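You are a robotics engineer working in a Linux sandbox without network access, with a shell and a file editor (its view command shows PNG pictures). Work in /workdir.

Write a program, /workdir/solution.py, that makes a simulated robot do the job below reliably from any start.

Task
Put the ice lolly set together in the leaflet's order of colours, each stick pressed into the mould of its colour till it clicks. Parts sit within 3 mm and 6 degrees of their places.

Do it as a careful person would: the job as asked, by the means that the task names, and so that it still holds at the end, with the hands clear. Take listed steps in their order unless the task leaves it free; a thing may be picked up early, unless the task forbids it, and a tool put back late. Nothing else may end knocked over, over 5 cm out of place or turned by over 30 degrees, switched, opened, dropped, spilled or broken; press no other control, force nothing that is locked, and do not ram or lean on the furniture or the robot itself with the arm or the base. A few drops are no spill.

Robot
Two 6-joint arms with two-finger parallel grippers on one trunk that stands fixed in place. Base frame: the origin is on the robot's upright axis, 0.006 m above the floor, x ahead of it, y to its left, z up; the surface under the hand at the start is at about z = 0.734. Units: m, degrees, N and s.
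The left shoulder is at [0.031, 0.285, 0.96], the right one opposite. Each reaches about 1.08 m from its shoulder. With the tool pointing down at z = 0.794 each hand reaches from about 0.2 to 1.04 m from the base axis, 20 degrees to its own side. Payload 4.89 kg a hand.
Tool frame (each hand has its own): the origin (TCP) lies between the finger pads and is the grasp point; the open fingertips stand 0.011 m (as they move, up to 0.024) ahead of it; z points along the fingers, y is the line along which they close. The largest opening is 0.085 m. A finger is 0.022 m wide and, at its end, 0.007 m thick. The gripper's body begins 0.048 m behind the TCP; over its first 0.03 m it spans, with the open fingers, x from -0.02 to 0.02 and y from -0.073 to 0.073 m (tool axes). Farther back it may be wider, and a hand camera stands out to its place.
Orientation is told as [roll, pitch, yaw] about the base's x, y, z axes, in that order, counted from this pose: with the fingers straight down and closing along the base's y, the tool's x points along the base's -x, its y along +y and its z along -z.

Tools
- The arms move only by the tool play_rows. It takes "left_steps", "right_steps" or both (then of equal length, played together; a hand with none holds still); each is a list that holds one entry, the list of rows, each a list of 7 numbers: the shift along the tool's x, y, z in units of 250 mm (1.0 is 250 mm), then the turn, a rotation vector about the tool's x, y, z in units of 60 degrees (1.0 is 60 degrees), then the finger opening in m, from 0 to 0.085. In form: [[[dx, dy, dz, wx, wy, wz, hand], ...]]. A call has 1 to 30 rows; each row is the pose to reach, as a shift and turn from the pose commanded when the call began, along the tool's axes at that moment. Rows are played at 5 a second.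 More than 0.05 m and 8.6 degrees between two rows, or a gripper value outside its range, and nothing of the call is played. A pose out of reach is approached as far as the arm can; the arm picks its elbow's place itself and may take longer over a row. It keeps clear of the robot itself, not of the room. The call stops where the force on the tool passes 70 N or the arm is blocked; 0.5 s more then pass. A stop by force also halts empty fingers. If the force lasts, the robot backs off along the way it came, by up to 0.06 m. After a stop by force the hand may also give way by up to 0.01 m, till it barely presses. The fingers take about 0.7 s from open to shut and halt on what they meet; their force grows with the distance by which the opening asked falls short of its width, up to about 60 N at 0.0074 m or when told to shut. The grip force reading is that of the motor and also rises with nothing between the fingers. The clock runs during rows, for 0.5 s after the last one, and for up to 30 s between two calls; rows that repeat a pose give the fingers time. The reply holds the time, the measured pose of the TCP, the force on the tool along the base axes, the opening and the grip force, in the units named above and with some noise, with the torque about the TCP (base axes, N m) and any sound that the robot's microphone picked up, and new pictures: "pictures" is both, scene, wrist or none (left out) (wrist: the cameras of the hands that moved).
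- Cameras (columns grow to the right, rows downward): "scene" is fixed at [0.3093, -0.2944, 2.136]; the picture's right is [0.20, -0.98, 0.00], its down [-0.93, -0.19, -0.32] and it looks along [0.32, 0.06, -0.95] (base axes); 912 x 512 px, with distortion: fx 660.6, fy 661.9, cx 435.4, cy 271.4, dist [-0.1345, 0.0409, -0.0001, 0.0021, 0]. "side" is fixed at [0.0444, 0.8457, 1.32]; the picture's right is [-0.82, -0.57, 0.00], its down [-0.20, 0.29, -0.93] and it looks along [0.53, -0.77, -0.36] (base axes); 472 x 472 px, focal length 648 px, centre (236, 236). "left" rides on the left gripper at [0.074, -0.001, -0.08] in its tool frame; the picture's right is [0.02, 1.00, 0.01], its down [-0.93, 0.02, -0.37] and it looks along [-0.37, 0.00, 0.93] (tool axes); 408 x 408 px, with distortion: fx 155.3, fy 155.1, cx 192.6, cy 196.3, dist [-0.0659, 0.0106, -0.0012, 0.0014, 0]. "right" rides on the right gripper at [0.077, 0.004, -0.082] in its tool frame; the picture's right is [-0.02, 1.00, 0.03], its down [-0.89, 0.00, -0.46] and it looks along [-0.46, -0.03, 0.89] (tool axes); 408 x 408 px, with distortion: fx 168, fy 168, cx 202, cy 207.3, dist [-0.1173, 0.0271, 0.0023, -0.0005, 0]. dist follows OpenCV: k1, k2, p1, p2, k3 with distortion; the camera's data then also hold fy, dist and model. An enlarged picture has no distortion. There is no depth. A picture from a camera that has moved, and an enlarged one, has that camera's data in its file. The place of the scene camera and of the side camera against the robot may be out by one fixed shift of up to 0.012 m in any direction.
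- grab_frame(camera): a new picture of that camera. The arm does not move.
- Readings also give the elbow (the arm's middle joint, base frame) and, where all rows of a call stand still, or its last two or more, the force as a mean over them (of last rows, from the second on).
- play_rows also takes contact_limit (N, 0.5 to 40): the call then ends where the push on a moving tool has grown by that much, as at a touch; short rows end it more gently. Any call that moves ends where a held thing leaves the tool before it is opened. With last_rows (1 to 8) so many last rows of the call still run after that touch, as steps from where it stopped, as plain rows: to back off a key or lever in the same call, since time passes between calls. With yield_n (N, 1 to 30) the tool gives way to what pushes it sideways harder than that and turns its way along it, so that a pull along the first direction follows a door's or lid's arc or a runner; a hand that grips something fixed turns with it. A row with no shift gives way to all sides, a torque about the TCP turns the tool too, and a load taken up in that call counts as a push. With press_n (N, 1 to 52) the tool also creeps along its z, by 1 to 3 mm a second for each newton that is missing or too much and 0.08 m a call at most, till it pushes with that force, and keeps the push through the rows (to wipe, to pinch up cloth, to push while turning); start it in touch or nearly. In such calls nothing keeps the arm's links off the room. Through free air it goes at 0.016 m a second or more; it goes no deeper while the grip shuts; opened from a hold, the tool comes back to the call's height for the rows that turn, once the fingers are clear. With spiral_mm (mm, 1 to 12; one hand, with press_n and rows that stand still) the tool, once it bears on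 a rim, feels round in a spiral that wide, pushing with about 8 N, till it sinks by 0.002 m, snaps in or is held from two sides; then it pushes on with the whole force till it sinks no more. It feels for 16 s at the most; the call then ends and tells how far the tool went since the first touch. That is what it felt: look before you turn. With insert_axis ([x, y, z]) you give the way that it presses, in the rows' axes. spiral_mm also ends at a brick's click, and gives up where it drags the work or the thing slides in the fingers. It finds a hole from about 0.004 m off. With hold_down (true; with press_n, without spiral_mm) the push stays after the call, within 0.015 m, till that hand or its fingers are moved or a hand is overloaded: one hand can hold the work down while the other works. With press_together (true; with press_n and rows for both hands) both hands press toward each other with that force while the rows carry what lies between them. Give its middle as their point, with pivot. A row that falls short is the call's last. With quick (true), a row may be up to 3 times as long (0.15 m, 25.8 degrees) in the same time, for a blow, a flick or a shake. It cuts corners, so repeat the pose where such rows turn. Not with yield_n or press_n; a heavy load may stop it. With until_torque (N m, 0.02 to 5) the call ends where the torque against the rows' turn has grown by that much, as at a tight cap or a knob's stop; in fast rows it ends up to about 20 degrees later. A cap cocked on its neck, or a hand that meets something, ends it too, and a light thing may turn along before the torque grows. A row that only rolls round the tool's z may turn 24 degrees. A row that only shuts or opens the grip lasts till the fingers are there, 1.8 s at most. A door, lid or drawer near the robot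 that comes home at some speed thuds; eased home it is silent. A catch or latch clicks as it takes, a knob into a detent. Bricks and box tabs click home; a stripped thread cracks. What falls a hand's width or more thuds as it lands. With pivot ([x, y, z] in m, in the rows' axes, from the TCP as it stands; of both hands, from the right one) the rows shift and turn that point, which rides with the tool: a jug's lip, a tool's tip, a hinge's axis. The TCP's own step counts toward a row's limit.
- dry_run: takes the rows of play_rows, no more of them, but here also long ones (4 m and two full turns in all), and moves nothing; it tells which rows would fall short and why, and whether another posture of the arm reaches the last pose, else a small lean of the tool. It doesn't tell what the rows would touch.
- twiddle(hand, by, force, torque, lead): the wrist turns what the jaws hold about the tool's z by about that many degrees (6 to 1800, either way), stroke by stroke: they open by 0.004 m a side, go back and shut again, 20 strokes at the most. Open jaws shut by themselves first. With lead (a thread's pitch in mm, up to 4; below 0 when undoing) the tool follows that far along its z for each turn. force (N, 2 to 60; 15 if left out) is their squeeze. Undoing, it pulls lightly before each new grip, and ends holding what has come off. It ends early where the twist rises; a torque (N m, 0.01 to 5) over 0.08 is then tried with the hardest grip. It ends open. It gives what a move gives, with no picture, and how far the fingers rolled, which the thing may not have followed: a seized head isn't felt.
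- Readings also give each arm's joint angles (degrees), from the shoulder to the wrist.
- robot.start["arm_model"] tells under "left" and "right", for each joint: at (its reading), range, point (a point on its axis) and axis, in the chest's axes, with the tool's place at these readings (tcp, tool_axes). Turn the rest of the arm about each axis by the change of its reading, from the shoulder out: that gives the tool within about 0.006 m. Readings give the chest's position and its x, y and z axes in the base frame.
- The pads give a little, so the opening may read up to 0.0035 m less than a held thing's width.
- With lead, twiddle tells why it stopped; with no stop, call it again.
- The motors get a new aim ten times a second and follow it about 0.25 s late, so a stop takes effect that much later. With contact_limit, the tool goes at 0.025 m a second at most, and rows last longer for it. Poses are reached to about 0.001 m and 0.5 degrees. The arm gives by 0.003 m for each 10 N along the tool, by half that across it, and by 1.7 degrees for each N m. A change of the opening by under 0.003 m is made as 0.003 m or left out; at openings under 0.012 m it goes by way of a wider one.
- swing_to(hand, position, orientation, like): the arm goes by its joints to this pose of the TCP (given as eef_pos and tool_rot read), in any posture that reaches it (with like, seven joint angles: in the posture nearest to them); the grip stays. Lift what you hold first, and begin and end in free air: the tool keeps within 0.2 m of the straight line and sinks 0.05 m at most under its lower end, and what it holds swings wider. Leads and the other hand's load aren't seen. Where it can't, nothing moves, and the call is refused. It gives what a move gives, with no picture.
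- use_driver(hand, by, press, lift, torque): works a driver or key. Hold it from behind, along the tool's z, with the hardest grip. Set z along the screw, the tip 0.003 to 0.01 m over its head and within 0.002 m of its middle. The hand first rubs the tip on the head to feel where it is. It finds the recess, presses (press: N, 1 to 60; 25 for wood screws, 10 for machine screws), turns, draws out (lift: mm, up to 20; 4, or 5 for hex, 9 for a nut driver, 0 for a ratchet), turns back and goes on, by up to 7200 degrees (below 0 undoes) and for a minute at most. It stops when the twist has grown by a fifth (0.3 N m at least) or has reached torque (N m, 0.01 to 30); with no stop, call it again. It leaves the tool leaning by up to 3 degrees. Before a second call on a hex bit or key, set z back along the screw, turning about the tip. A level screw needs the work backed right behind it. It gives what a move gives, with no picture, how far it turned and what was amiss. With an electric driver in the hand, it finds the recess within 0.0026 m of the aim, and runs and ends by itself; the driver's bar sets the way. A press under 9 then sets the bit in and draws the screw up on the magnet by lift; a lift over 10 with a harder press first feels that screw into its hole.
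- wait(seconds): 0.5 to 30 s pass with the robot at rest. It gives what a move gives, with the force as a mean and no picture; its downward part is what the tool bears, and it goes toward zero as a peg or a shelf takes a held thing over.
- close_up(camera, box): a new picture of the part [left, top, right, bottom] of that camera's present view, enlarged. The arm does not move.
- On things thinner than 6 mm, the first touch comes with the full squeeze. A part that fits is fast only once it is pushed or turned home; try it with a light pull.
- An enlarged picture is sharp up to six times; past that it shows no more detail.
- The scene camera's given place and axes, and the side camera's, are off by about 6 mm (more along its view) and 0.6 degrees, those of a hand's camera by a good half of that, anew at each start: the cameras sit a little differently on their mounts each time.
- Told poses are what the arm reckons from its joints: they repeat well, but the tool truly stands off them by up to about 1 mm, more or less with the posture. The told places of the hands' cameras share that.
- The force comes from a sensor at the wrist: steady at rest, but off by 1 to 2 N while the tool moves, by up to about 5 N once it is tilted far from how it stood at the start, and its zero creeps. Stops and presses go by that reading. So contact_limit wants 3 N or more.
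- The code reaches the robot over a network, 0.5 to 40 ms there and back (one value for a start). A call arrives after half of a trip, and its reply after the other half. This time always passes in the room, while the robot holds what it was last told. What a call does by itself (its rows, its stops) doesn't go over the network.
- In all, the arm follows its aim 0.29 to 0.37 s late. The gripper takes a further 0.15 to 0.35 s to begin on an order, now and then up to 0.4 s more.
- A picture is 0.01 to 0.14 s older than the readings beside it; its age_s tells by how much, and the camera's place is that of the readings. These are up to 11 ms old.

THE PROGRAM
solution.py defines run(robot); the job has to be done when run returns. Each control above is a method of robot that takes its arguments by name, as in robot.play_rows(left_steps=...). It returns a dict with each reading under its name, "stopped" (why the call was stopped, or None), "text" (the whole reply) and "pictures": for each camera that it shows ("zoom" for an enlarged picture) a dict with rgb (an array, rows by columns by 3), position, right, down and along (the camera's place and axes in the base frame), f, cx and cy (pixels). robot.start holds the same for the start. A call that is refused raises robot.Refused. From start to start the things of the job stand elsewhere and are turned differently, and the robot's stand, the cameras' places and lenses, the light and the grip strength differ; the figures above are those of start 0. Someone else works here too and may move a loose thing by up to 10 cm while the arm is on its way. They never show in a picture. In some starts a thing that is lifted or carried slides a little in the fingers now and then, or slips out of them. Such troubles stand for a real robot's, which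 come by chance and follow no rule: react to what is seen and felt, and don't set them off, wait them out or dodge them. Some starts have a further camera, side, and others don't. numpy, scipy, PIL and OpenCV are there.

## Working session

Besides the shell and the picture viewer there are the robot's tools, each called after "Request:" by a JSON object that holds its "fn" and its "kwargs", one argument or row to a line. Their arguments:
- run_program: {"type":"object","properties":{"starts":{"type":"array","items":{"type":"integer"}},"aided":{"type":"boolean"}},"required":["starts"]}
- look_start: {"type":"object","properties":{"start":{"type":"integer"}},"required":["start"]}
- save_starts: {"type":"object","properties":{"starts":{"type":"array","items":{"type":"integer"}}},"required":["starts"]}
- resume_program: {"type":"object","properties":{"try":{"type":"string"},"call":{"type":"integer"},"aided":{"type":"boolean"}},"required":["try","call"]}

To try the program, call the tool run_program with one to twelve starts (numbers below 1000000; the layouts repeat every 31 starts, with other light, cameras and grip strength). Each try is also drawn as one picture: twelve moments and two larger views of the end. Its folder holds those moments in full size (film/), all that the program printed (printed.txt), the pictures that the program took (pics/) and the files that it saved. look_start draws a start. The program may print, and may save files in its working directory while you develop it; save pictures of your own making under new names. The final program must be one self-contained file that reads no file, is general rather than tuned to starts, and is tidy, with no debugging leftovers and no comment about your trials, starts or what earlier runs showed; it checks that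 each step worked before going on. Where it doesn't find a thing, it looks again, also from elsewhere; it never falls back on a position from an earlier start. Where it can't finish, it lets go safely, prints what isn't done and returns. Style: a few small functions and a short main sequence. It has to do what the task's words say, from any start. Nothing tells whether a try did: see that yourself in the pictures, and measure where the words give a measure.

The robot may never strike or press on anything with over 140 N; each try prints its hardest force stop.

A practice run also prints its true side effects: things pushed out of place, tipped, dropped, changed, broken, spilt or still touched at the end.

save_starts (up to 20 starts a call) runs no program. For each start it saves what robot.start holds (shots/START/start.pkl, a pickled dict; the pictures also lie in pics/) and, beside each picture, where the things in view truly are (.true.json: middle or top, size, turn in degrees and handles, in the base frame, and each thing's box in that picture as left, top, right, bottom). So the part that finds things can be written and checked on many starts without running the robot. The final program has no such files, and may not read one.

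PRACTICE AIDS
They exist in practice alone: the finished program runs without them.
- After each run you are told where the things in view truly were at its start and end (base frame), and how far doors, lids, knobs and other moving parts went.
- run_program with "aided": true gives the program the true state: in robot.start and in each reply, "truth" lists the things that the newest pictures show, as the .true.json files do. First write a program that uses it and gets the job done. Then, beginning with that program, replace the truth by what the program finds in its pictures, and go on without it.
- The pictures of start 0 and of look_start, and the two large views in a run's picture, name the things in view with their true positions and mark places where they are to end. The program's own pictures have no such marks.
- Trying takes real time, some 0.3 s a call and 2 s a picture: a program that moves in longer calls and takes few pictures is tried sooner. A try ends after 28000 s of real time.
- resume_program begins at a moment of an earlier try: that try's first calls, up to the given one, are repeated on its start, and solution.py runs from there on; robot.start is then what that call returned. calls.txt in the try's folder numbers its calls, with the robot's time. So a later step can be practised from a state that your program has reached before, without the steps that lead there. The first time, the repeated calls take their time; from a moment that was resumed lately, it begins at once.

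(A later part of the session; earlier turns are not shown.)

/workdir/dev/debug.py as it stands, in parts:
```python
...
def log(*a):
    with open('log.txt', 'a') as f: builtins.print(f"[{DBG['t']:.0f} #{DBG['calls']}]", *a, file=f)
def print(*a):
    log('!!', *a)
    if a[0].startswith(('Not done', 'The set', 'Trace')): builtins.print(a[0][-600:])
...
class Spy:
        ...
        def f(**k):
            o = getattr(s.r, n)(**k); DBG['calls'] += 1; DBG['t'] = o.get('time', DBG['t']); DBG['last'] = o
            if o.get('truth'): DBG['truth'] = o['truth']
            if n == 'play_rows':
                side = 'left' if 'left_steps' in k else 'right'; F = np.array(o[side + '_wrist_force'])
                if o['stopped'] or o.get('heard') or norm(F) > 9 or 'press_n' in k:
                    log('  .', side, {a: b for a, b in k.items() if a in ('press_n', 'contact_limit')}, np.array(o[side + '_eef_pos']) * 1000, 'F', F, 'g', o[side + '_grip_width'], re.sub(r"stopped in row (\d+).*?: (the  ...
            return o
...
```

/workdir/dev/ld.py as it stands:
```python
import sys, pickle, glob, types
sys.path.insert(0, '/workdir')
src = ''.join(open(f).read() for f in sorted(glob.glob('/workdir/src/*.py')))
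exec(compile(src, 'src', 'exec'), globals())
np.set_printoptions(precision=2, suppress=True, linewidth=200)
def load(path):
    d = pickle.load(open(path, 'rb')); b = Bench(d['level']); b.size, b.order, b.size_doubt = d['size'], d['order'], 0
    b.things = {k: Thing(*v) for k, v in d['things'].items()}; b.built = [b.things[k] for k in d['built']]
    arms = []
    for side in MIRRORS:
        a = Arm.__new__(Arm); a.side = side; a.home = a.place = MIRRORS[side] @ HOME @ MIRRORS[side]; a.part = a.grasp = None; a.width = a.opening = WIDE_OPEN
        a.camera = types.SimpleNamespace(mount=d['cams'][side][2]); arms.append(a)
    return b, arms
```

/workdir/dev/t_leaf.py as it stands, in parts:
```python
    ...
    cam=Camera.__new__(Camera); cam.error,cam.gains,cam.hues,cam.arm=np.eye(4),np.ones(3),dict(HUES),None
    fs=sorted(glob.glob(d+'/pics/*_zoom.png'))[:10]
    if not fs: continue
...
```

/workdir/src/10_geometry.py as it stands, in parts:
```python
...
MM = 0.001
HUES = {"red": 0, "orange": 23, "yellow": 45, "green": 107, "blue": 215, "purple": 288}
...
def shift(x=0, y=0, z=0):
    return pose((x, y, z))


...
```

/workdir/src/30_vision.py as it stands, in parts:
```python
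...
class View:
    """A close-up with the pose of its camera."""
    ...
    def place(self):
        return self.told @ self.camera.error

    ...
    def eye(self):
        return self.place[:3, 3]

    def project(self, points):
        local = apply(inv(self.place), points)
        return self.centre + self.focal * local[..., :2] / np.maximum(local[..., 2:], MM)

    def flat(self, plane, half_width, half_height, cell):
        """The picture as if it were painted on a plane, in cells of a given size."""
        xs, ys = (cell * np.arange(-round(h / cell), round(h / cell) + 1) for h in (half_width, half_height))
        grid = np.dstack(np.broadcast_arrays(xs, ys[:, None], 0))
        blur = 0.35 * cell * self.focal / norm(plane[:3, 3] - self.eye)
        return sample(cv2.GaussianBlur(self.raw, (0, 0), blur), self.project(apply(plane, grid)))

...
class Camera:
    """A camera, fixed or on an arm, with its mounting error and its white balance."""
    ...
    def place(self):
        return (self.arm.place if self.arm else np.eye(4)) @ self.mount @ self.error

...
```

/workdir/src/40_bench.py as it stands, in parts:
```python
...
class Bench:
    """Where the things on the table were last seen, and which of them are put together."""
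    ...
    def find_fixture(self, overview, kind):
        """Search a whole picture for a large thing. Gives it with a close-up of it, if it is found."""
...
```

View /workdir/v/a.jpg

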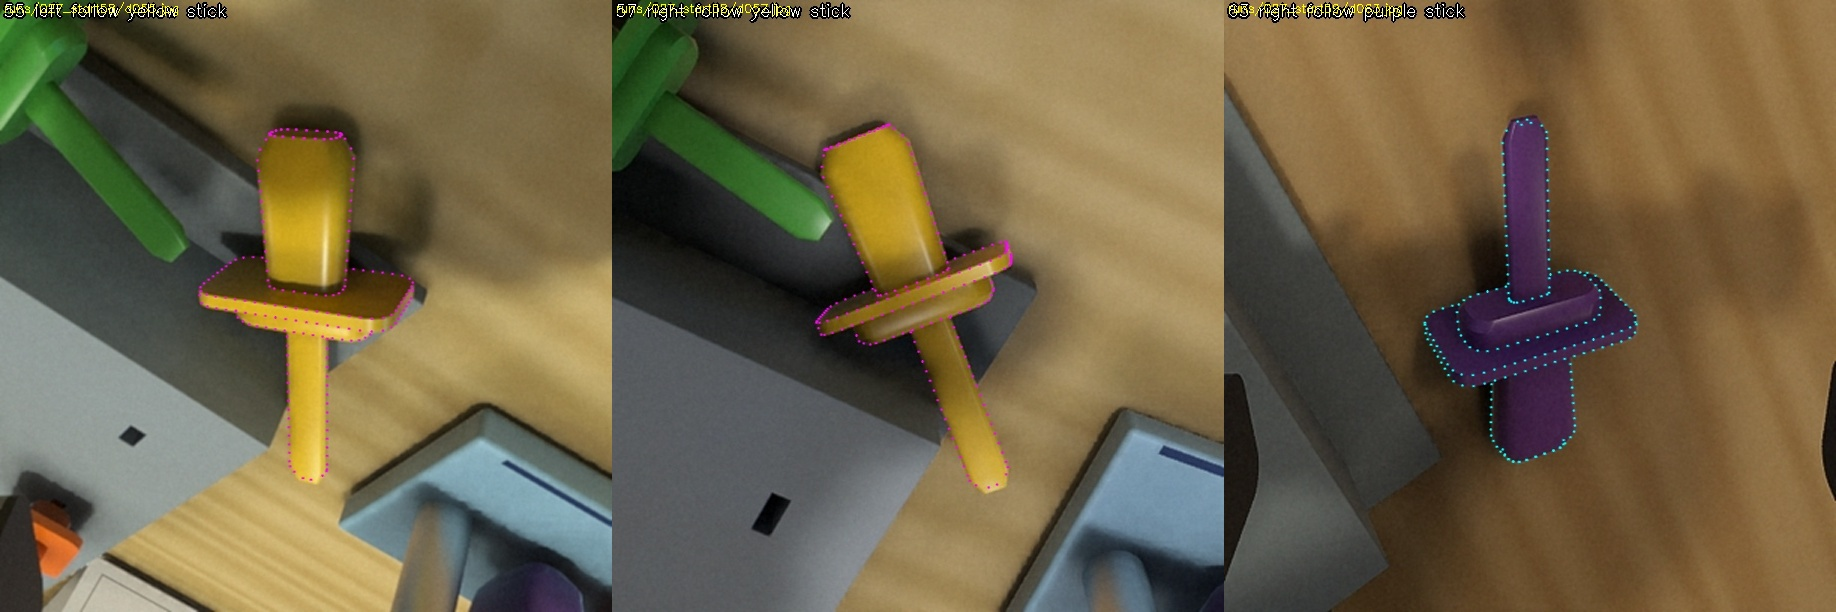

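Request:
{"fn": "run_program", "kwargs": {
  "starts": [58,67,68,69,70,71,72,73,74,75,76,77],
  "aided": true
}}

```text
start 58: the program ran to its end; ended at 625 s after 343 calls; force stops 0; side effects: none; picture: runs/028_start58/film.png
truly, at the start (base frame, m): lolly stand middle [0.757, -0.006, 0.777], turned -95.0 degrees; lolly rack middle [0.878, 0.361, 0.757], turned -5.0 degrees; lolly mould middle [0.868, 0.269, 0.781], turned -95.0 degrees; lolly mould middle [0.86, -0.013, 0.775], turned 136.0 degrees; lolly mould middle [0.696, 0.274, 0.775], turned -40.0 degrees; lolly mould middle [0.946, 0.081, 0.775], turned -17.0 degrees; lolly mould middle [0.868, 0.062, 0.775], turned 101.0 degrees; lolly mould middle [0.782, 0.204, 0.781], turned -95.0 degrees; lolly stick middle [0.938, -0.381, 0.748], turned -11.0 degrees; lolly stick middle [0.794, -0.316, 0.784], turned -106.0 degrees; lolly stick middle [0.876, -0.119, 0.748], turned 17.0 degrees; lolly stick middle [0.678, -0.204, 0.755], turned -150.0 degrees; lolly stick middle [0.651, -0.28, 0.754], turned -153.0 degrees; lolly stick middle [0.807, -0.245, 0.784], turned -96.0 degrees; yellow t-shirt middle [0.744, -0.512, 0.766], its own corners (two of the hem, then the upper outer ends) [[0.663, -0.511, 0.734], [0.738, -0.502, 0.734], [0.779, -0.615, 0.734], [0.695, -0.436, 0.734]], the middle of its top edge [0.833, -0.544, 0.735], 20% lying open; stick board middle [0.795, -0.279, 0.756], turned -101.0 degrees
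truly, at the end (base frame, m): lolly stand middle [0.757, -0.006, 0.777], turned -95.0 degrees; lolly rack middle [0.757, -0.007, 0.809], turned -95.0 degrees; lolly mould middle [0.764, 0.088, 0.793], turned -95.0 degrees; lolly mould middle [0.761, 0.05, 0.793], turned 85.0 degrees; lolly mould middle [0.758, 0.012, 0.793], turned -95.0 degrees; lolly mould middle [0.755, -0.026, 0.793], turned -95.0 degrees; lolly mould middle [0.751, -0.064, 0.793], turned 85.0 degrees; lolly mould middle [0.748, -0.102, 0.793], turned -95.0 degrees; lolly stick middle [0.765, 0.088, 0.828], turned -95.0 degrees; lolly stick middle [0.762, 0.05, 0.828], turned -95.0 degrees; lolly stick middle [0.758, 0.012, 0.828], turned -95.0 degrees; lolly stick middle [0.755, -0.026, 0.828], turned -95.0 degrees; lolly stick middle [0.752, -0.064, 0.828], turned -95.0 degrees; lolly stick middle [0.748, -0.102, 0.828], turned -95.0 degrees
The set is put together.

start 67: the program ran to its end; ended at 781 s after 412 calls; force stops 0; side effects: none; picture: runs/028_start67/film.png
truly, at the start (base frame, m): lolly stand middle [0.784, -0.013, 0.795], turned -84.0 degrees; lolly rack middle [0.861, 0.367, 0.774], turned -9.0 degrees; lolly mould middle [0.852, 0.271, 0.799], turned -100.0 degrees; lolly mould middle [0.962, 0.305, 0.799], turned 97.0 degrees; lolly mould middle [0.769, 0.284, 0.799], turned 79.0 degrees; lolly mould middle [0.979, -0.077, 0.793], turned -87.0 degrees; lolly mould middle [0.903, 0.071, 0.793], turned 75.0 degrees; lolly mould middle [0.697, 0.235, 0.799], turned 139.0 degrees; lolly stick middle [1.013, -0.155, 0.765], turned 119.0 degrees; lolly stick middle [0.719, -0.262, 0.771], turned 66.0 degrees; lolly stick middle [0.733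, -0.351, 0.768], turned -103.0 degrees; lolly stick middle [0.696, -0.195, 0.768], turned -114.0 degrees; lolly stick middle [0.865, -0.316, 0.803], turned -92.0 degrees; lolly stick middle [0.869, -0.24, 0.803], turned -93.0 degrees; stick board middle [0.862, -0.278, 0.773], turned -93.0 degrees; mould board middle [0.847, 0.277, 0.773], turned -99.0 degrees
truly, at the end (base frame, m): lolly stand middle [0.783, -0.015, 0.795], turned -84.0 degrees; lolly rack middle [0.783, -0.015, 0.828], turned -84.0 degrees; lolly mould middle [0.773, 0.084, 0.811], turned -84.0 degrees; lolly mould middle [0.776, 0.044, 0.811], turned 96.0 degrees; lolly mould middle [0.78, 0.005, 0.811], turned 96.0 degrees; lolly mould middle [0.785, -0.034, 0.811], turned 96.0 degrees; lolly mould middle [0.789, -0.075, 0.811], turned 96.0 degrees; lolly mould middle [0.793, -0.115, 0.811], turned 95.0 degrees; lolly stick middle [0.773, 0.084, 0.849], turned -84.0 degrees; lolly stick middle [0.776, 0.044, 0.849], turned -84.0 degrees; lolly stick middle [0.781, 0.005, 0.849], turned -84.0 degrees; lolly stick middle [0.786, -0.034, 0.849], turned 96.0 degrees; lolly stick middle [0.789, -0.075, 0.849], turned -84.0 degrees; lolly stick middle [0.794, -0.115, 0.849], turned -85.0 degrees
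The set is put together.

start 68: the program ran to its end; ended at 612 s after 328 calls; force stops 0; side effects: none; picture: runs/028_start68/film.png
truly, at the start (base frame, m): lolly stand middle [0.715, -0.086, 0.794], turned 34.0 degrees; lolly rack middle [0.899, 0.314, 0.773], turned -17.0 degrees; lolly mould middle [0.679, 0.077, 0.76], turned -130.0 degrees; lolly mould middle [0.876, 0.221, 0.798], turned -107.0 degrees; lolly mould middle [0.796, 0.245, 0.798], turned 73.0 degrees; lolly mould middle [0.73, 0.256, 0.798], turned -176.0 degrees; lolly mould middle [1.009, 0.223, 0.798], turned -117.0 degrees; lolly mould middle [0.973, 0.022, 0.792], turned -172.0 degrees; lolly stick middle [0.663, -0.255, 0.77], turned 18.0 degrees; lolly stick middle [0.668, -0.346, 0.77], turned 84.0 degrees; lolly stick middle [0.938, -0.282, 0.801], turned 173.0 degrees; lolly stick middle [0.894, 0.041, 0.764], turned 61.0 degrees; lolly stick middle [0.816, -0.288, 0.802], turned 89.0 degrees; lolly stick middle [0.815, -0.362, 0.802], turned -91.0 degrees; stick board middle [0.81, -0.325, 0.772], turned -91.0 degrees; mould board middle [0.872, 0.227, 0.772], turned -107.0 degrees
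truly, at the end (base frame, m): lolly stand middle [0.716, -0.086, 0.794], turned 34.0 degrees; lolly rack middle [0.716, -0.086, 0.827], turned 34.0 degrees; lolly mould middle [0.634, -0.141, 0.81], turned -146.0 degrees; lolly mould middle [0.667, -0.119, 0.81], turned -146.0 degrees; lolly mould middle [0.7, -0.096, 0.81], turned 34.0 degrees; lolly mould middle [0.732, -0.074, 0.81], turned -146.0 degrees; lolly mould middle [0.764, -0.052, 0.81], turned -146.0 degrees; lolly mould middle [0.798, -0.03, 0.81], turned -147.0 degrees; lolly stick middle [0.634, -0.141, 0.848], turned 33.0 degrees; lolly stick middle [0.666, -0.119, 0.847], turned -146.0 degrees; lolly stick middle [0.699, -0.096, 0.847], turned -145.0 degrees; lolly stick middle [0.732, -0.075, 0.847], turned -146.0 degrees; lolly stick middle [0.764, -0.052, 0.847], turned 34.0 degrees; lolly stick middle [0.798, -0.031, 0.847], turned -147.0 degrees
The set is put together.

start 69: the program ran to its end; ended at 552 s after 305 calls; force stops 0; side effects: none; picture: runs/028_start69/film.png
truly, at the start (base frame, m): lolly stand middle [0.765, 0.006, 0.777], turned -97.0 degrees; lolly rack middle [0.872, 0.364, 0.756], turned 172.0 degrees; lolly mould middle [0.976, 0.064, 0.775], turned 146.0 degrees; lolly mould middle [0.732, 0.264, 0.782], turned -177.0 degrees; lolly mould middle [0.793, 0.281, 0.782], turned 84.0 degrees; lolly mould middle [1.037, 0.261, 0.775], turned -31.0 degrees; lolly mould middle [0.883, -0.092, 0.775], turned -121.0 degrees; lolly mould middle [0.877, 0.271, 0.782], turned -94.0 degrees; lolly stick middle [0.756, -0.172, 0.752], turned 129.0 degrees; lolly stick middle [0.821, -0.236, 0.785], turned 83.0 degrees; lolly stick middle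 [0.877, -0.377, 0.751], turned -143.0 degrees; lolly stick middle [0.812, -0.31, 0.785], turned -102.0 degrees; lolly stick middle [0.693, -0.252, 0.785], turned -68.0 degrees; lolly stick middle [0.967, -0.321, 0.751], turned -69.0 degrees; yellow t-shirt middle [0.748, -0.505, 0.765], its own corners (two of the hem, then the upper outer ends) [[0.668, -0.503, 0.733], [0.742, -0.495, 0.733], [0.782, -0.61, 0.732], [0.701, -0.429, 0.732]], the middle of its top edge [0.837, -0.54, 0.733], 20% lying open; stick board middle [0.812, -0.272, 0.755], turned -97.0 degrees
truly, at the end (base frame, m): lolly stand middle [0.765, 0.006, 0.777], turned -97.0 degrees; lolly rack middle [0.765, 0.006, 0.811], turned 83.0 degrees; lolly mould middle [0.777, 0.105, 0.794], turned -97.0 degrees; lolly mould middle [0.772, 0.066, 0.794], turned -98.0 degrees; lolly mould middle [0.768, 0.026, 0.794], turned 83.0 degrees; lolly mould middle [0.762, -0.013, 0.794], turned -97.0 degrees; lolly mould middle [0.758, -0.052, 0.794], turned -97.0 degrees; lolly mould middle [0.753, -0.092, 0.794], turned -97.0 degrees; lolly stick middle [0.777, 0.105, 0.831], turned -97.0 degrees; lolly stick middle [0.773, 0.065, 0.831], turned 82.0 degrees; lolly stick middle [0.768, 0.026, 0.831], turned -97.0 degrees; lolly stick middle [0.763, -0.013, 0.831], turned -97.0 degrees; lolly stick middle [0.759, -0.052, 0.831], turned -97.0 degrees; lolly stick middle [0.753, -0.093, 0.831], turned -97.0 degrees
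The set is put together.

start 70: the program ran to its end; ended at 616 s after 325 calls; force stops 0; side effects: none; picture: runs/028_start70/film.png
truly, at the start (base frame, m): lolly stand middle [0.754, -0.045, 0.781], turned -142.0 degrees; lolly rack middle [0.862, 0.299, 0.761], turned 178.0 degrees; lolly mould middle [1.093, 0.25, 0.779], turned 61.0 degrees; lolly mould middle [0.799, 0.141, 0.785], turned 94.0 degrees; lolly mould middle [0.873, 0.217, 0.785], turned 94.0 degrees; lolly mould middle [0.961, -0.115, 0.779], turned 7.0 degrees; lolly mould middle [0.692, 0.152, 0.779], turned 100.0 degrees; lolly mould middle [0.795, 0.212, 0.785], turned 94.0 degrees; lolly stick middle [0.719, -0.341, 0.752], turned 58.0 degrees; lolly stick middle [0.884, -0.295, 0.788], turned 98.0 degrees; lolly stick middle [0.975, -0.417, 0.753], turned -150.0 degrees; lolly stick middle [0.898, -0.364, 0.788], turned 102.0 degrees; lolly stick middle [0.727, -0.236, 0.753], turned -145.0 degrees; lolly stick middle [0.72, -0.425, 0.753], turned -108.0 degrees; mould board middle [0.868, 0.221, 0.76], turned -86.0 degrees; stick board middle [0.886, -0.33, 0.76], turned -78.0 degrees
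truly, at the end (base frame, m): lolly stand middle [0.754, -0.045, 0.781], turned -142.0 degrees; lolly rack middle [0.754, -0.046, 0.812], turned -142.0 degrees; lolly mould middle [0.828, 0.011, 0.797], turned 38.0 degrees; lolly mould middle [0.798, -0.011, 0.797], turned 38.0 degrees; lolly mould middle [0.769, -0.034, 0.797], turned 37.0 degrees; lolly mould middle [0.739, -0.057, 0.797], turned 38.0 degrees; lolly mould middle [0.71, -0.08, 0.797], turned 38.0 degrees; lolly mould middle [0.68, -0.102, 0.797], turned 38.0 degrees; lolly stick middle [0.828, 0.01, 0.831], turned -142.0 degrees; lolly stick middle [0.798, -0.011, 0.832], turned 38.0 degrees; lolly stick middle [0.769, -0.035, 0.832], turned -143.0 degrees; lolly stick middle [0.74, -0.057, 0.831], turned 38.0 degrees; lolly stick middle [0.71, -0.08, 0.832], turned -142.0 degrees; lolly stick middle [0.681, -0.102, 0.831], turned -142.0 degrees
truly, parts that move: brown carton front bottom flap turns from 90 (shut) to 0 (open) degrees: 0 at the start, 0 to 0 on the way, 0 at the end
The set is put together.

start 71: the program ran to its end; ended at 691 s after 364 calls; force stops 0; side effects: none; picture: runs/028_start71/film.png
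truly, at the start (base frame, m): lolly stand middle [0.752, 0.061, 0.773], turned -78.0 degrees; lolly rack middle [0.852, 0.427, 0.753], turned 2.0 degrees; lolly mould middle [0.87, 0.108, 0.771], turned -96.0 degrees; lolly mould middle [0.909, 0.038, 0.771], turned 134.0 degrees; lolly mould middle [0.709, 0.308, 0.771], turned 8.0 degrees; lolly mould middle [0.673, 0.358, 0.751], turned 95.0 degrees; lolly mould middle [0.861, 0.338, 0.777], turned -91.0 degrees; lolly mould middle [0.956, 0.142, 0.771], turned -3.0 degrees; lolly stick middle [0.874, -0.072, 0.745], turned -20.0 degrees; lolly stick middle [0.708, -0.131, 0.75], turned 56.0 degrees; lolly stick middle [0.9, -0.054, 0.745], turned 141.0 degrees; lolly stick middle [1.055, -0.188, 0.745], turned 22.0 degrees; lolly stick middle [0.85, -0.165, 0.78], turned 97.0 degrees; lolly stick middle [0.854, -0.234, 0.78], turned 90.0 degrees; mould board middle [0.856, 0.343, 0.752], turned -88.0 degrees; yellow t-shirt middle [0.814, -0.439, 0.763], its own corners (two of the hem, then the upper outer ends) [[0.733, -0.446, 0.732], [0.806, -0.43, 0.731], [0.857, -0.54, 0.731], [0.759, -0.368, 0.731]], the middle of its top edge [0.905, -0.465, 0.732], 20% lying open
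truly, at the end (base frame, m): lolly stand middle [0.752, 0.061, 0.773], turned -78.0 degrees; lolly rack middle [0.752, 0.061, 0.804], turned -78.0 degrees; lolly mould middle [0.733, 0.152, 0.788], turned -78.0 degrees; lolly mould middle [0.741, 0.116, 0.788], turned 102.0 degrees; lolly mould middle [0.749, 0.079, 0.788], turned -78.0 degrees; lolly mould middle [0.756, 0.043, 0.788], turned 103.0 degrees; lolly mould middle [0.763, 0.008, 0.788], turned -78.0 degrees; lolly mould middle [0.771, -0.028, 0.788], turned 102.0 degrees; lolly stick middle [0.734, 0.152, 0.823], turned 102.0 degrees; lolly stick middle [0.741, 0.116, 0.823], turned -78.0 degrees; lolly stick middle [0.749, 0.079, 0.823], turned -78.0 degrees; lolly stick middle [0.756, 0.043, 0.823], turned -78.0 degrees; lolly stick middle [0.764, 0.008, 0.823], turned 102.0 degrees; lolly stick middle [0.772, -0.028, 0.823], turned 102.0 degrees
The set is put together.

start 72: the program ran to its end; ended at 577 s after 318 calls; force stops 0; side effects: none; picture: runs/028_start72/film.png
truly, at the start (base frame, m): lolly stand middle [0.744, -0.025, 0.793], turned -76.0 degrees; lolly rack middle [0.793, 0.369, 0.775], turned 6.0 degrees; lolly mould middle [0.833, 0.037, 0.791], turned -170.0 degrees; lolly mould middle [0.936, 0.104, 0.791], turned -145.0 degrees; lolly mould middle [0.725, 0.267, 0.799], turned 96.0 degrees; lolly mould middle [0.667, 0.204, 0.799], turned -81.0 degrees; lolly mould middle [0.808, 0.276, 0.799], turned 96.0 degrees; lolly mould middle [1.001, 0.314, 0.791], turned 42.0 degrees; lolly stick middle [0.703, -0.252, 0.768], turned -146.0 degrees; lolly stick middle [0.703, -0.334, 0.766], turned 86.0 degrees; lolly stick middle [0.95, -0.089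, 0.763], turned 96.0 degrees; lolly stick middle [0.864, -0.058, 0.763], turned 135.0 degrees; lolly stick middle [0.864, -0.247, 0.801], turned -84.0 degrees; lolly stick middle [0.872, -0.323, 0.801], turned -84.0 degrees; stick board middle [0.863, -0.286, 0.771], turned -84.0 degrees; yellow t-shirt middle [0.852, -0.528, 0.781], its own corners (two of the hem, then the upper outer ends) [[0.773, -0.544, 0.749], [0.844, -0.52, 0.749], [0.908, -0.622, 0.748], [0.789, -0.464, 0.748]], the middle of its top edge [0.946, -0.542, 0.749], 20% lying open
truly, at the end (base frame, m): lolly stand middle [0.744, -0.025, 0.793], turned -76.0 degrees; lolly rack middle [0.744, -0.026, 0.827], turned -76.0 degrees; lolly mould middle [0.72, 0.071, 0.81], turned 105.0 degrees; lolly mould middle [0.729, 0.032, 0.81], turned -76.0 degrees; lolly mould middle [0.739, -0.007, 0.81], turned 104.0 degrees; lolly mould middle [0.749, -0.046, 0.81], turned -76.0 degrees; lolly mould middle [0.758, -0.084, 0.81], turned 104.0 degrees; lolly mould middle [0.769, -0.122, 0.81], turned -76.0 degrees; lolly stick middle [0.721, 0.071, 0.848], turned 105.0 degrees; lolly stick middle [0.73, 0.032, 0.848], turned -76.0 degrees; lolly stick middle [0.739, -0.007, 0.848], turned -76.0 degrees; lolly stick middle [0.75, -0.046, 0.848], turned -76.0 degrees; lolly stick middle [0.759, -0.084, 0.848], turned -76.0 degrees; lolly stick middle [0.769, -0.122, 0.848], turned -76.0 degrees
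The set is put together.

start 73: the program ran to its end; ended at 648 s after 342 calls; force stops 0; side effects: none; picture: runs/028_start73/film.png
truly, at the start (base frame, m): lolly stand middle [0.719, 0.024, 0.776], turned 56.0 degrees; lolly rack middle [0.847, 0.437, 0.758], turned 1.0 degrees; lolly mould middle [0.939, -0.023, 0.774], turned -180.0 degrees; lolly mould middle [0.854, 0.345, 0.782], turned 91.0 degrees; lolly mould middle [0.61, 0.279, 0.743], turned -158.0 degrees; lolly mould middle [0.978, 0.162, 0.774], turned 151.0 degrees; lolly mould middle [0.893, 0.132, 0.774], turned -169.0 degrees; lolly mould middle [0.772, 0.269, 0.781], turned 91.0 degrees; lolly stick middle [0.635, -0.184, 0.747], turned 55.0 degrees; lolly stick middle [0.861, -0.251, 0.784], turned -90.0 degrees; lolly stick middle [0.929, -0.358, 0.747], turned -128.0 degrees; lolly stick middle [0.855, -0.177, 0.784], turned 91.0 degrees; lolly stick middle [0.702, -0.24, 0.752], turned -142.0 degrees; lolly stick middle [0.978, -0.123, 0.747], turned 108.0 degrees; stick board middle [0.853, -0.215, 0.755], turned -85.0 degrees; mould board middle [0.848, 0.35, 0.756], turned -89.0 degrees
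truly, at the end (base frame, m): lolly stand middle [0.72, 0.023, 0.776], turned 56.0 degrees; lolly rack middle [0.72, 0.024, 0.81], turned 56.0 degrees; lolly mould middle [0.666, -0.058, 0.793], turned 56.0 degrees; lolly mould middle [0.687, -0.025, 0.793], turned 56.0 degrees; lolly mould middle [0.71, 0.007, 0.793], turned -125.0 degrees; lolly mould middle [0.732, 0.04, 0.793], turned 56.0 degrees; lolly mould middle [0.754, 0.072, 0.793], turned -124.0 degrees; lolly mould middle [0.776, 0.105, 0.793], turned 56.0 degrees; lolly stick middle [0.666, -0.058, 0.83], turned 55.0 degrees; lolly stick middle [0.688, -0.025, 0.83], turned -125.0 degrees; lolly stick middle [0.71, 0.007, 0.83], turned -125.0 degrees; lolly stick middle [0.733, 0.04, 0.83], turned 56.0 degrees; lolly stick middle [0.754, 0.072, 0.83], turned -124.0 degrees; lolly stick middle [0.777, 0.105, 0.83], turned -124.0 degrees
The set is put together.

start 74: the program ran to its end; ended at 704 s after 367 calls; force stops 0; side effects: none; picture: runs/028_start74/film.png
truly, at the start (base frame, m): lolly stand middle [0.726, -0.041, 0.777], turned 28.0 degrees; lolly rack middle [0.796, 0.37, 0.757], turned 11.0 degrees; lolly mould middle [0.819, 0.281, 0.781], turned -79.0 degrees; lolly mould middle [0.777, 0.101, 0.775], turned -88.0 degrees; lolly mould middle [0.688, 0.225, 0.781], turned 167.0 degrees; lolly mould middle [0.887, 0.069, 0.745], turned -97.0 degrees; lolly mould middle [1.09, 0.272, 0.775], turned 71.0 degrees; lolly mould middle [0.755, 0.194, 0.781], turned -79.0 degrees; lolly stick middle [0.911, -0.065, 0.748], turned 180.0 degrees; lolly stick middle [0.679, -0.313, 0.754], turned -101.0 degrees; lolly stick middle [0.918, -0.403, 0.748],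 turned -166.0 degrees; lolly stick middle [0.69, -0.177, 0.748], turned -15.0 degrees; lolly stick middle [0.806, -0.226, 0.784], turned -82.0 degrees; lolly stick middle [0.815, -0.298, 0.784], turned -82.0 degrees; stick board middle [0.806, -0.263, 0.756], turned -82.0 degrees; yellow t-shirt middle [0.776, -0.503, 0.766], its own corners (two of the hem, then the upper outer ends) [[0.695, -0.51, 0.735], [0.769, -0.494, 0.734], [0.82, -0.603, 0.734], [0.721, -0.432, 0.734]], the middle of its top edge [0.867, -0.528, 0.735], 20% lying open
truly, at the end (base frame, m): lolly stand middle [0.726, -0.04, 0.777], turned 28.0 degrees; lolly rack middle [0.726, -0.04, 0.809], turned 28.0 degrees; lolly mould middle [0.643, -0.085, 0.793], turned -152.0 degrees; lolly mould middle [0.676, -0.067, 0.793], turned -152.0 degrees; lolly mould middle [0.71, -0.049, 0.793], turned -152.0 degrees; lolly mould middle [0.743, -0.031, 0.793], turned 28.0 degrees; lolly mould middle [0.776, -0.013, 0.793], turned 28.0 degrees; lolly mould middle [0.809, 0.005, 0.793], turned -152.0 degrees; lolly stick middle [0.643, -0.086, 0.829], turned -152.0 degrees; lolly stick middle [0.676, -0.066, 0.828], turned -152.0 degrees; lolly stick middle [0.71, -0.05, 0.828], turned -152.0 degrees; lolly stick middle [0.743, -0.031, 0.828], turned 28.0 degrees; lolly stick middle [0.777, -0.013, 0.828], turned -152.0 degrees; lolly stick middle [0.81, 0.005, 0.828], turned -151.0 degrees
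The set is put together.

start 75: the program ran to its end; ended at 632 s after 347 calls; force stops 0; side effects: none; picture: runs/028_start75/film.png
truly, at the start (base frame, m): lolly stand middle [0.742, -0.039, 0.783], turned -77.0 degrees; lolly rack middle [0.81, 0.337, 0.762], turned -171.0 degrees; lolly mould middle [0.929, 0.099, 0.781], turned -171.0 degrees; lolly mould middle [0.816, 0.254, 0.787], turned 94.0 degrees; lolly mould middle [0.585, 0.21, 0.749], turned -165.0 degrees; lolly mould middle [0.822, 0.179, 0.787], turned 94.0 degrees; lolly mould middle [0.844, 0.057, 0.781], turned -20.0 degrees; lolly mould middle [0.739, 0.173, 0.787], turned 94.0 degrees; lolly stick middle [0.693, -0.311, 0.751], turned 30.0 degrees; lolly stick middle [0.665, -0.212, 0.753], turned 126.0 degrees; lolly stick middle [0.872, -0.037, 0.753], turned -139.0 degrees; lolly stick middle [0.977, -0.118, 0.753], turned 148.0 degrees; lolly stick middle [0.869, -0.334, 0.791], turned -87.0 degrees; lolly stick middle [0.869, -0.258, 0.791], turned -90.0 degrees; mould board middle [0.811, 0.259, 0.761], turned -86.0 degrees; yellow t-shirt middle [0.837, -0.531, 0.77], its own corners (two of the hem, then the upper outer ends) [[0.758, -0.545, 0.738], [0.83, -0.522, 0.738], [0.891, -0.627, 0.738], [0.776, -0.465, 0.738]], the middle of its top edge [0.931, -0.547, 0.738], 20% lying open
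truly, at the end (base frame, m): lolly stand middle [0.742, -0.039, 0.783], turned -77.0 degrees; lolly rack middle [0.743, -0.039, 0.816], turned 103.0 degrees; lolly mould middle [0.72, 0.058, 0.8], turned -77.0 degrees; lolly mould middle [0.729, 0.019, 0.8], turned 103.0 degrees; lolly mould middle [0.738, -0.02, 0.8], turned -77.0 degrees; lolly mould middle [0.747, -0.059, 0.8], turned 103.0 degrees; lolly mould middle [0.757, -0.098, 0.8], turned -77.0 degrees; lolly mould middle [0.766, -0.137, 0.8], turned -77.0 degrees; lolly stick middle [0.721, 0.058, 0.837], turned -77.0 degrees; lolly stick middle [0.729, 0.019, 0.837], turned 103.0 degrees; lolly stick middle [0.738, -0.02, 0.837], turned -77.0 degrees; lolly stick middle [0.747, -0.059, 0.837], turned -77.0 degrees; lolly stick middle [0.757, -0.098, 0.837], turned -77.0 degrees; lolly stick middle [0.766, -0.137, 0.837], turned -76.0 degrees
The set is put together.

start 76: the program ran to its end; ended at 822 s after 448 calls; force stops 0; side effects: none; picture: runs/028_start76/film.png
truly, at the start (base frame, m): lolly stand middle [0.779, -0.032, 0.782], turned -91.0 degrees; lolly rack middle [0.882, 0.331, 0.761], turned -178.0 degrees; lolly mould middle [0.922, -0.023, 0.78], turned -178.0 degrees; lolly mould middle [0.885, -0.11, 0.78], turned -67.0 degrees; lolly mould middle [0.512, 0.241, 0.749], turned 171.0 degrees; lolly mould middle [0.791, 0.182, 0.787], turned -94.0 degrees; lolly mould middle [0.88, 0.251, 0.787], turned -94.0 degrees; lolly mould middle [0.69, 0.051, 0.78], turned -9.0 degrees; lolly stick middle [0.707, -0.2, 0.756], turned -163.0 degrees; lolly stick middle [0.843, -0.199, 0.753], turned 5.0 degrees; lolly stick middle [0.705, -0.377, 0.757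], turned 167.0 degrees; lolly stick middle [0.815, -0.401, 0.751], turned 30.0 degrees; lolly stick middle [0.866, -0.259, 0.79], turned -94.0 degrees; lolly stick middle [0.861, -0.335, 0.79], turned -94.0 degrees; yellow t-shirt middle [0.81, -0.53, 0.77], its own corners (two of the hem, then the upper outer ends) [[0.729, -0.535, 0.738], [0.803, -0.52, 0.738], [0.852, -0.631, 0.737], [0.757, -0.458, 0.737]], the middle of its top edge [0.9, -0.557, 0.738], 20% lying open; stick board middle [0.858, -0.297, 0.76], turned -94.0 degrees
truly, at the end (base frame, m): lolly stand middle [0.779, -0.032, 0.782], turned -91.0 degrees; lolly rack middle [0.779, -0.032, 0.816], turned -91.0 degrees; lolly mould middle [0.781, 0.068, 0.799], turned -91.0 degrees; lolly mould middle [0.78, 0.029, 0.799], turned -91.0 degrees; lolly mould middle [0.779, -0.012, 0.799], turned 89.0 degrees; lolly mould middle [0.778, -0.052, 0.799], turned -90.0 degrees; lolly mould middle [0.778, -0.091, 0.799], turned -91.0 degrees; lolly mould middle [0.778, -0.132, 0.799], turned -91.0 degrees; lolly stick middle [0.781, 0.068, 0.837], turned -91.0 degrees; lolly stick middle [0.781, 0.029, 0.837], turned -91.0 degrees; lolly stick middle [0.779, -0.012, 0.837], turned -91.0 degrees; lolly stick middle [0.779, -0.052, 0.837], turned -90.0 degrees; lolly stick middle [0.778, -0.091, 0.837], turned -91.0 degrees; lolly stick middle [0.778, -0.132, 0.837], turned -91.0 degrees
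The set is put together.

start 77: the program ran to its end; ended at 686 s after 350 calls; force stops 0; side effects: none; picture: runs/028_start77/film.png
truly, at the start (base frame, m): lolly stand middle [0.734, -0.034, 0.777], turned -7.0 degrees; lolly rack middle [0.848, 0.315, 0.757], turned 180.0 degrees; lolly mould middle [0.776, 0.082, 0.775], turned -60.0 degrees; lolly mould middle [0.951, -0.003, 0.775], turned -172.0 degrees; lolly mould middle [0.858, 0.222, 0.78], turned -94.0 degrees; lolly mould middle [0.696, 0.221, 0.775], turned -131.0 degrees; lolly mould middle [0.782, 0.227, 0.78], turned -94.0 degrees; lolly mould middle [1.047, 0.216, 0.775], turned 61.0 degrees; lolly stick middle [0.82, -0.205, 0.749], turned 1.0 degrees; lolly stick middle [0.689, -0.336, 0.755], turned 73.0 degrees; lolly stick middle [0.999, -0.408, 0.749], turned 105.0 degrees; lolly stick middle [0.913, -0.207, 0.749], turned -51.0 degrees; lolly stick middle [0.827, -0.309, 0.784], turned 92.0 degrees; lolly stick middle [0.83, -0.378, 0.784], turned 92.0 degrees; stick board middle [0.824, -0.345, 0.757], turned -88.0 degrees; mould board middle [0.854, 0.227, 0.757], turned -94.0 degrees
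truly, at the end (base frame, m): lolly stand middle [0.734, -0.034, 0.777], turned -7.0 degrees; lolly rack middle [0.734, -0.034, 0.807], turned 173.0 degrees; lolly mould middle [0.644, -0.022, 0.792], turned -7.0 degrees; lolly mould middle [0.68, -0.026, 0.792], turned 173.0 degrees; lolly mould middle [0.715, -0.032, 0.792], turned -7.0 degrees; lolly mould middle [0.752, -0.036, 0.792], turned 173.0 degrees; lolly mould middle [0.788, -0.041, 0.792], turned 173.0 degrees; lolly mould middle [0.824, -0.045, 0.792], turned -7.0 degrees; lolly stick middle [0.644, -0.021, 0.826], turned 173.0 degrees; lolly stick middle [0.68, -0.027, 0.826], turned -7.0 degrees; lolly stick middle [0.715, -0.032, 0.826], turned -7.0 degrees; lolly stick middle [0.752, -0.035, 0.826], turned 173.0 degrees; lolly stick middle [0.788, -0.041, 0.826], turned 173.0 degrees; lolly stick middle [0.824, -0.045, 0.826], turned 172.0 degrees
The set is put together.
```

```bash
cd /workdir && dev/rep 028; grep -h "] end" runs/028*/log.txt | sed -E 's/[][]/ /g' | awk '{print $7,$8,$9,$10,$12,$14}' | python -c "
import sys,numpy as np
a=np.loadtxt(sys.stdin); print(len(a),a.min(0),a.max(0),(a[:,4]-a[:,5]).max())"
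cat > dev/t_end.py <<'E'
from t_pads import *
# from the pictures alone: leaflet panel | empty stand | finished set, the last two rectified with the same pose
def job(d):
    cam=Camera.__new__(Camera); cam.error,cam.gains,cam.hues,cam.arm=np.eye(4),np.ones(3),dict(HUES),None
    fs=sorted(glob.glob(d+'/pics/*_zoom.png'),key=lambda p:int(p.split('/')[-1].split('_')[0]))
    def ld(f):
        c=json.load(open(f[:-3]+'json')); c['rgb']=cv2.imread(f)[...,::-1].copy(); return View(cam,c)
    vs=[v for v in map(ld,fs[:50]) if v.raw.shape[1]>500]; ov=vs[0]; b=Bench(.74); out=[]
    def look(p,r): return min(vs[1:],key=lambda v:norm(v.project(p)-np.array(v.raw.shape[1::-1])/2)/100+3*abs(np.log(v.focal*r/norm(p-v.eye)/256)))
    cam.look=look
    lf,_=b.find_fixture(ov,'leaflet'); st,sv=b.find_fixture(ov,'stand'); panel=lf.place@shift(.151*lf.size,.063*lf.size)
    out.append(look(panel[:3,3],.08).flat(panel,.055,.055*.35,.055/160))
    out.append(sv.flat(st.place@shift(z=.014*st.size),.16*st.size,.056*st.size,MM*st.size))
    out.append(ld(fs[-7]).flat(st.place@shift(z=.1*st.size),.16*st.size,.056*st.size,MM*st.size))
    im=np.uint8(np.hstack(out)[::-1,:,::-1]*255).copy(); cv2.putText(im,d[5:],(410,55),0,.6,(0,0,255),1); return im
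ims=[]
for d in sorted(glob.glob(f'runs/{sys.argv[1]}_*')):
    try: ims.append(job(d))
    except Exception as e: print(d,repr(e))
ims+=[ims[0]*0]*(len(ims)%2)
cv2.imwrite('v/a.jpg',np.vstack([np.hstack(ims[k:k+2]) for k in range(0,len(ims),2)]))
E
OMP_NUM_THREADS=1 python dev/t_end.py 028
```

```text
== 028_start58
  Trouble: the fingers shut to 34.0 mm, not on the yellow stick. #242
== 028_start67
  Trouble: the yellow mould is not where it was. #85
  Trouble: the green stick slipped out of the fingers. #331
== 028_start68
== 028_start69
== 028_start70
== 028_start71
  Trouble: the green stick slipped out of the fingers. #182
== 028_start72
== 028_start73
== 028_start74
== 028_start75
  Trouble: the purple stick slipped out of the fingers. #266
== 028_start76
  Trouble: the blue mould slipped out of the fingers. #124
  Trouble: the blue stick slipped out of the fingers. #305 #330
== 028_start77
align 72 [0.09 0.12 0.47] [0.44 0.67 0.76] [0.9 1.  1.2 1.2 1.4 1.6 1.8 2.4] [0.8 0.8 0.9 0.9 1. ]
028_start67 f0 | f-0 | f22 25:-1* | f4 4:-1* | f0 | f23 25:1*
028_start75 f5 4:-0* | f6 4:0* | f0 | f1 | f1 | f24 25:1*
028_start76 f24 25:1* | f24 25:0* | f24 25:-0* | f24 25:-0* | f31 25:7 25:-3* | f6 4:5 25:-6*
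72 [ 0.78 -0.9  -1.1  -1.1   0.    0.  ] [0.93 0.5  1.2  1.6  0.36 0.36] 0.0
```

View /workdir/v/a.jpg

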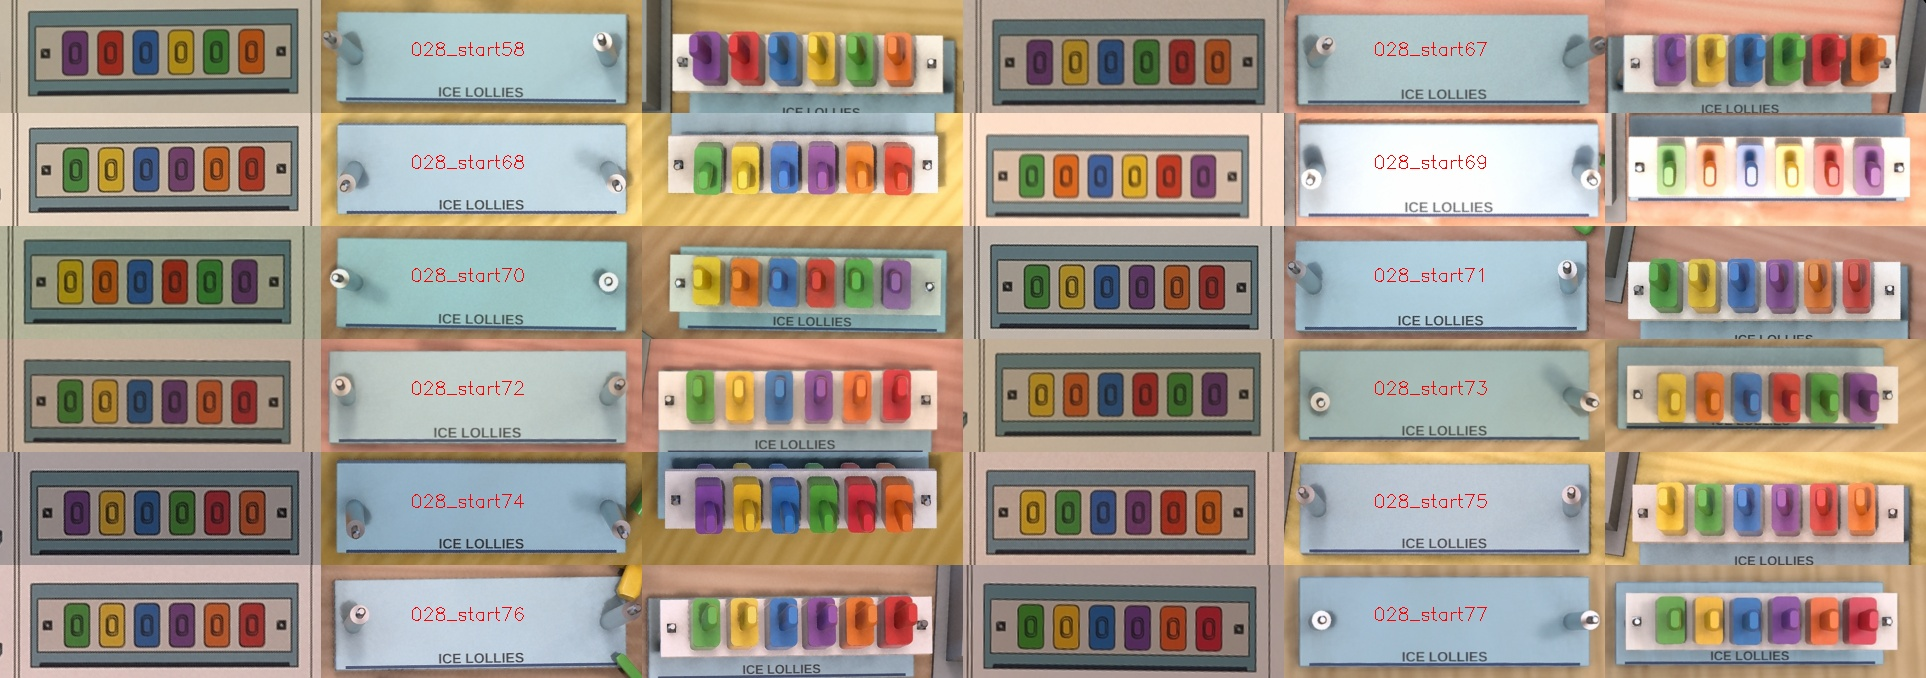

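```bash
cd /workdir
cp -r src dev/src_028
```

```text
(no output)
```

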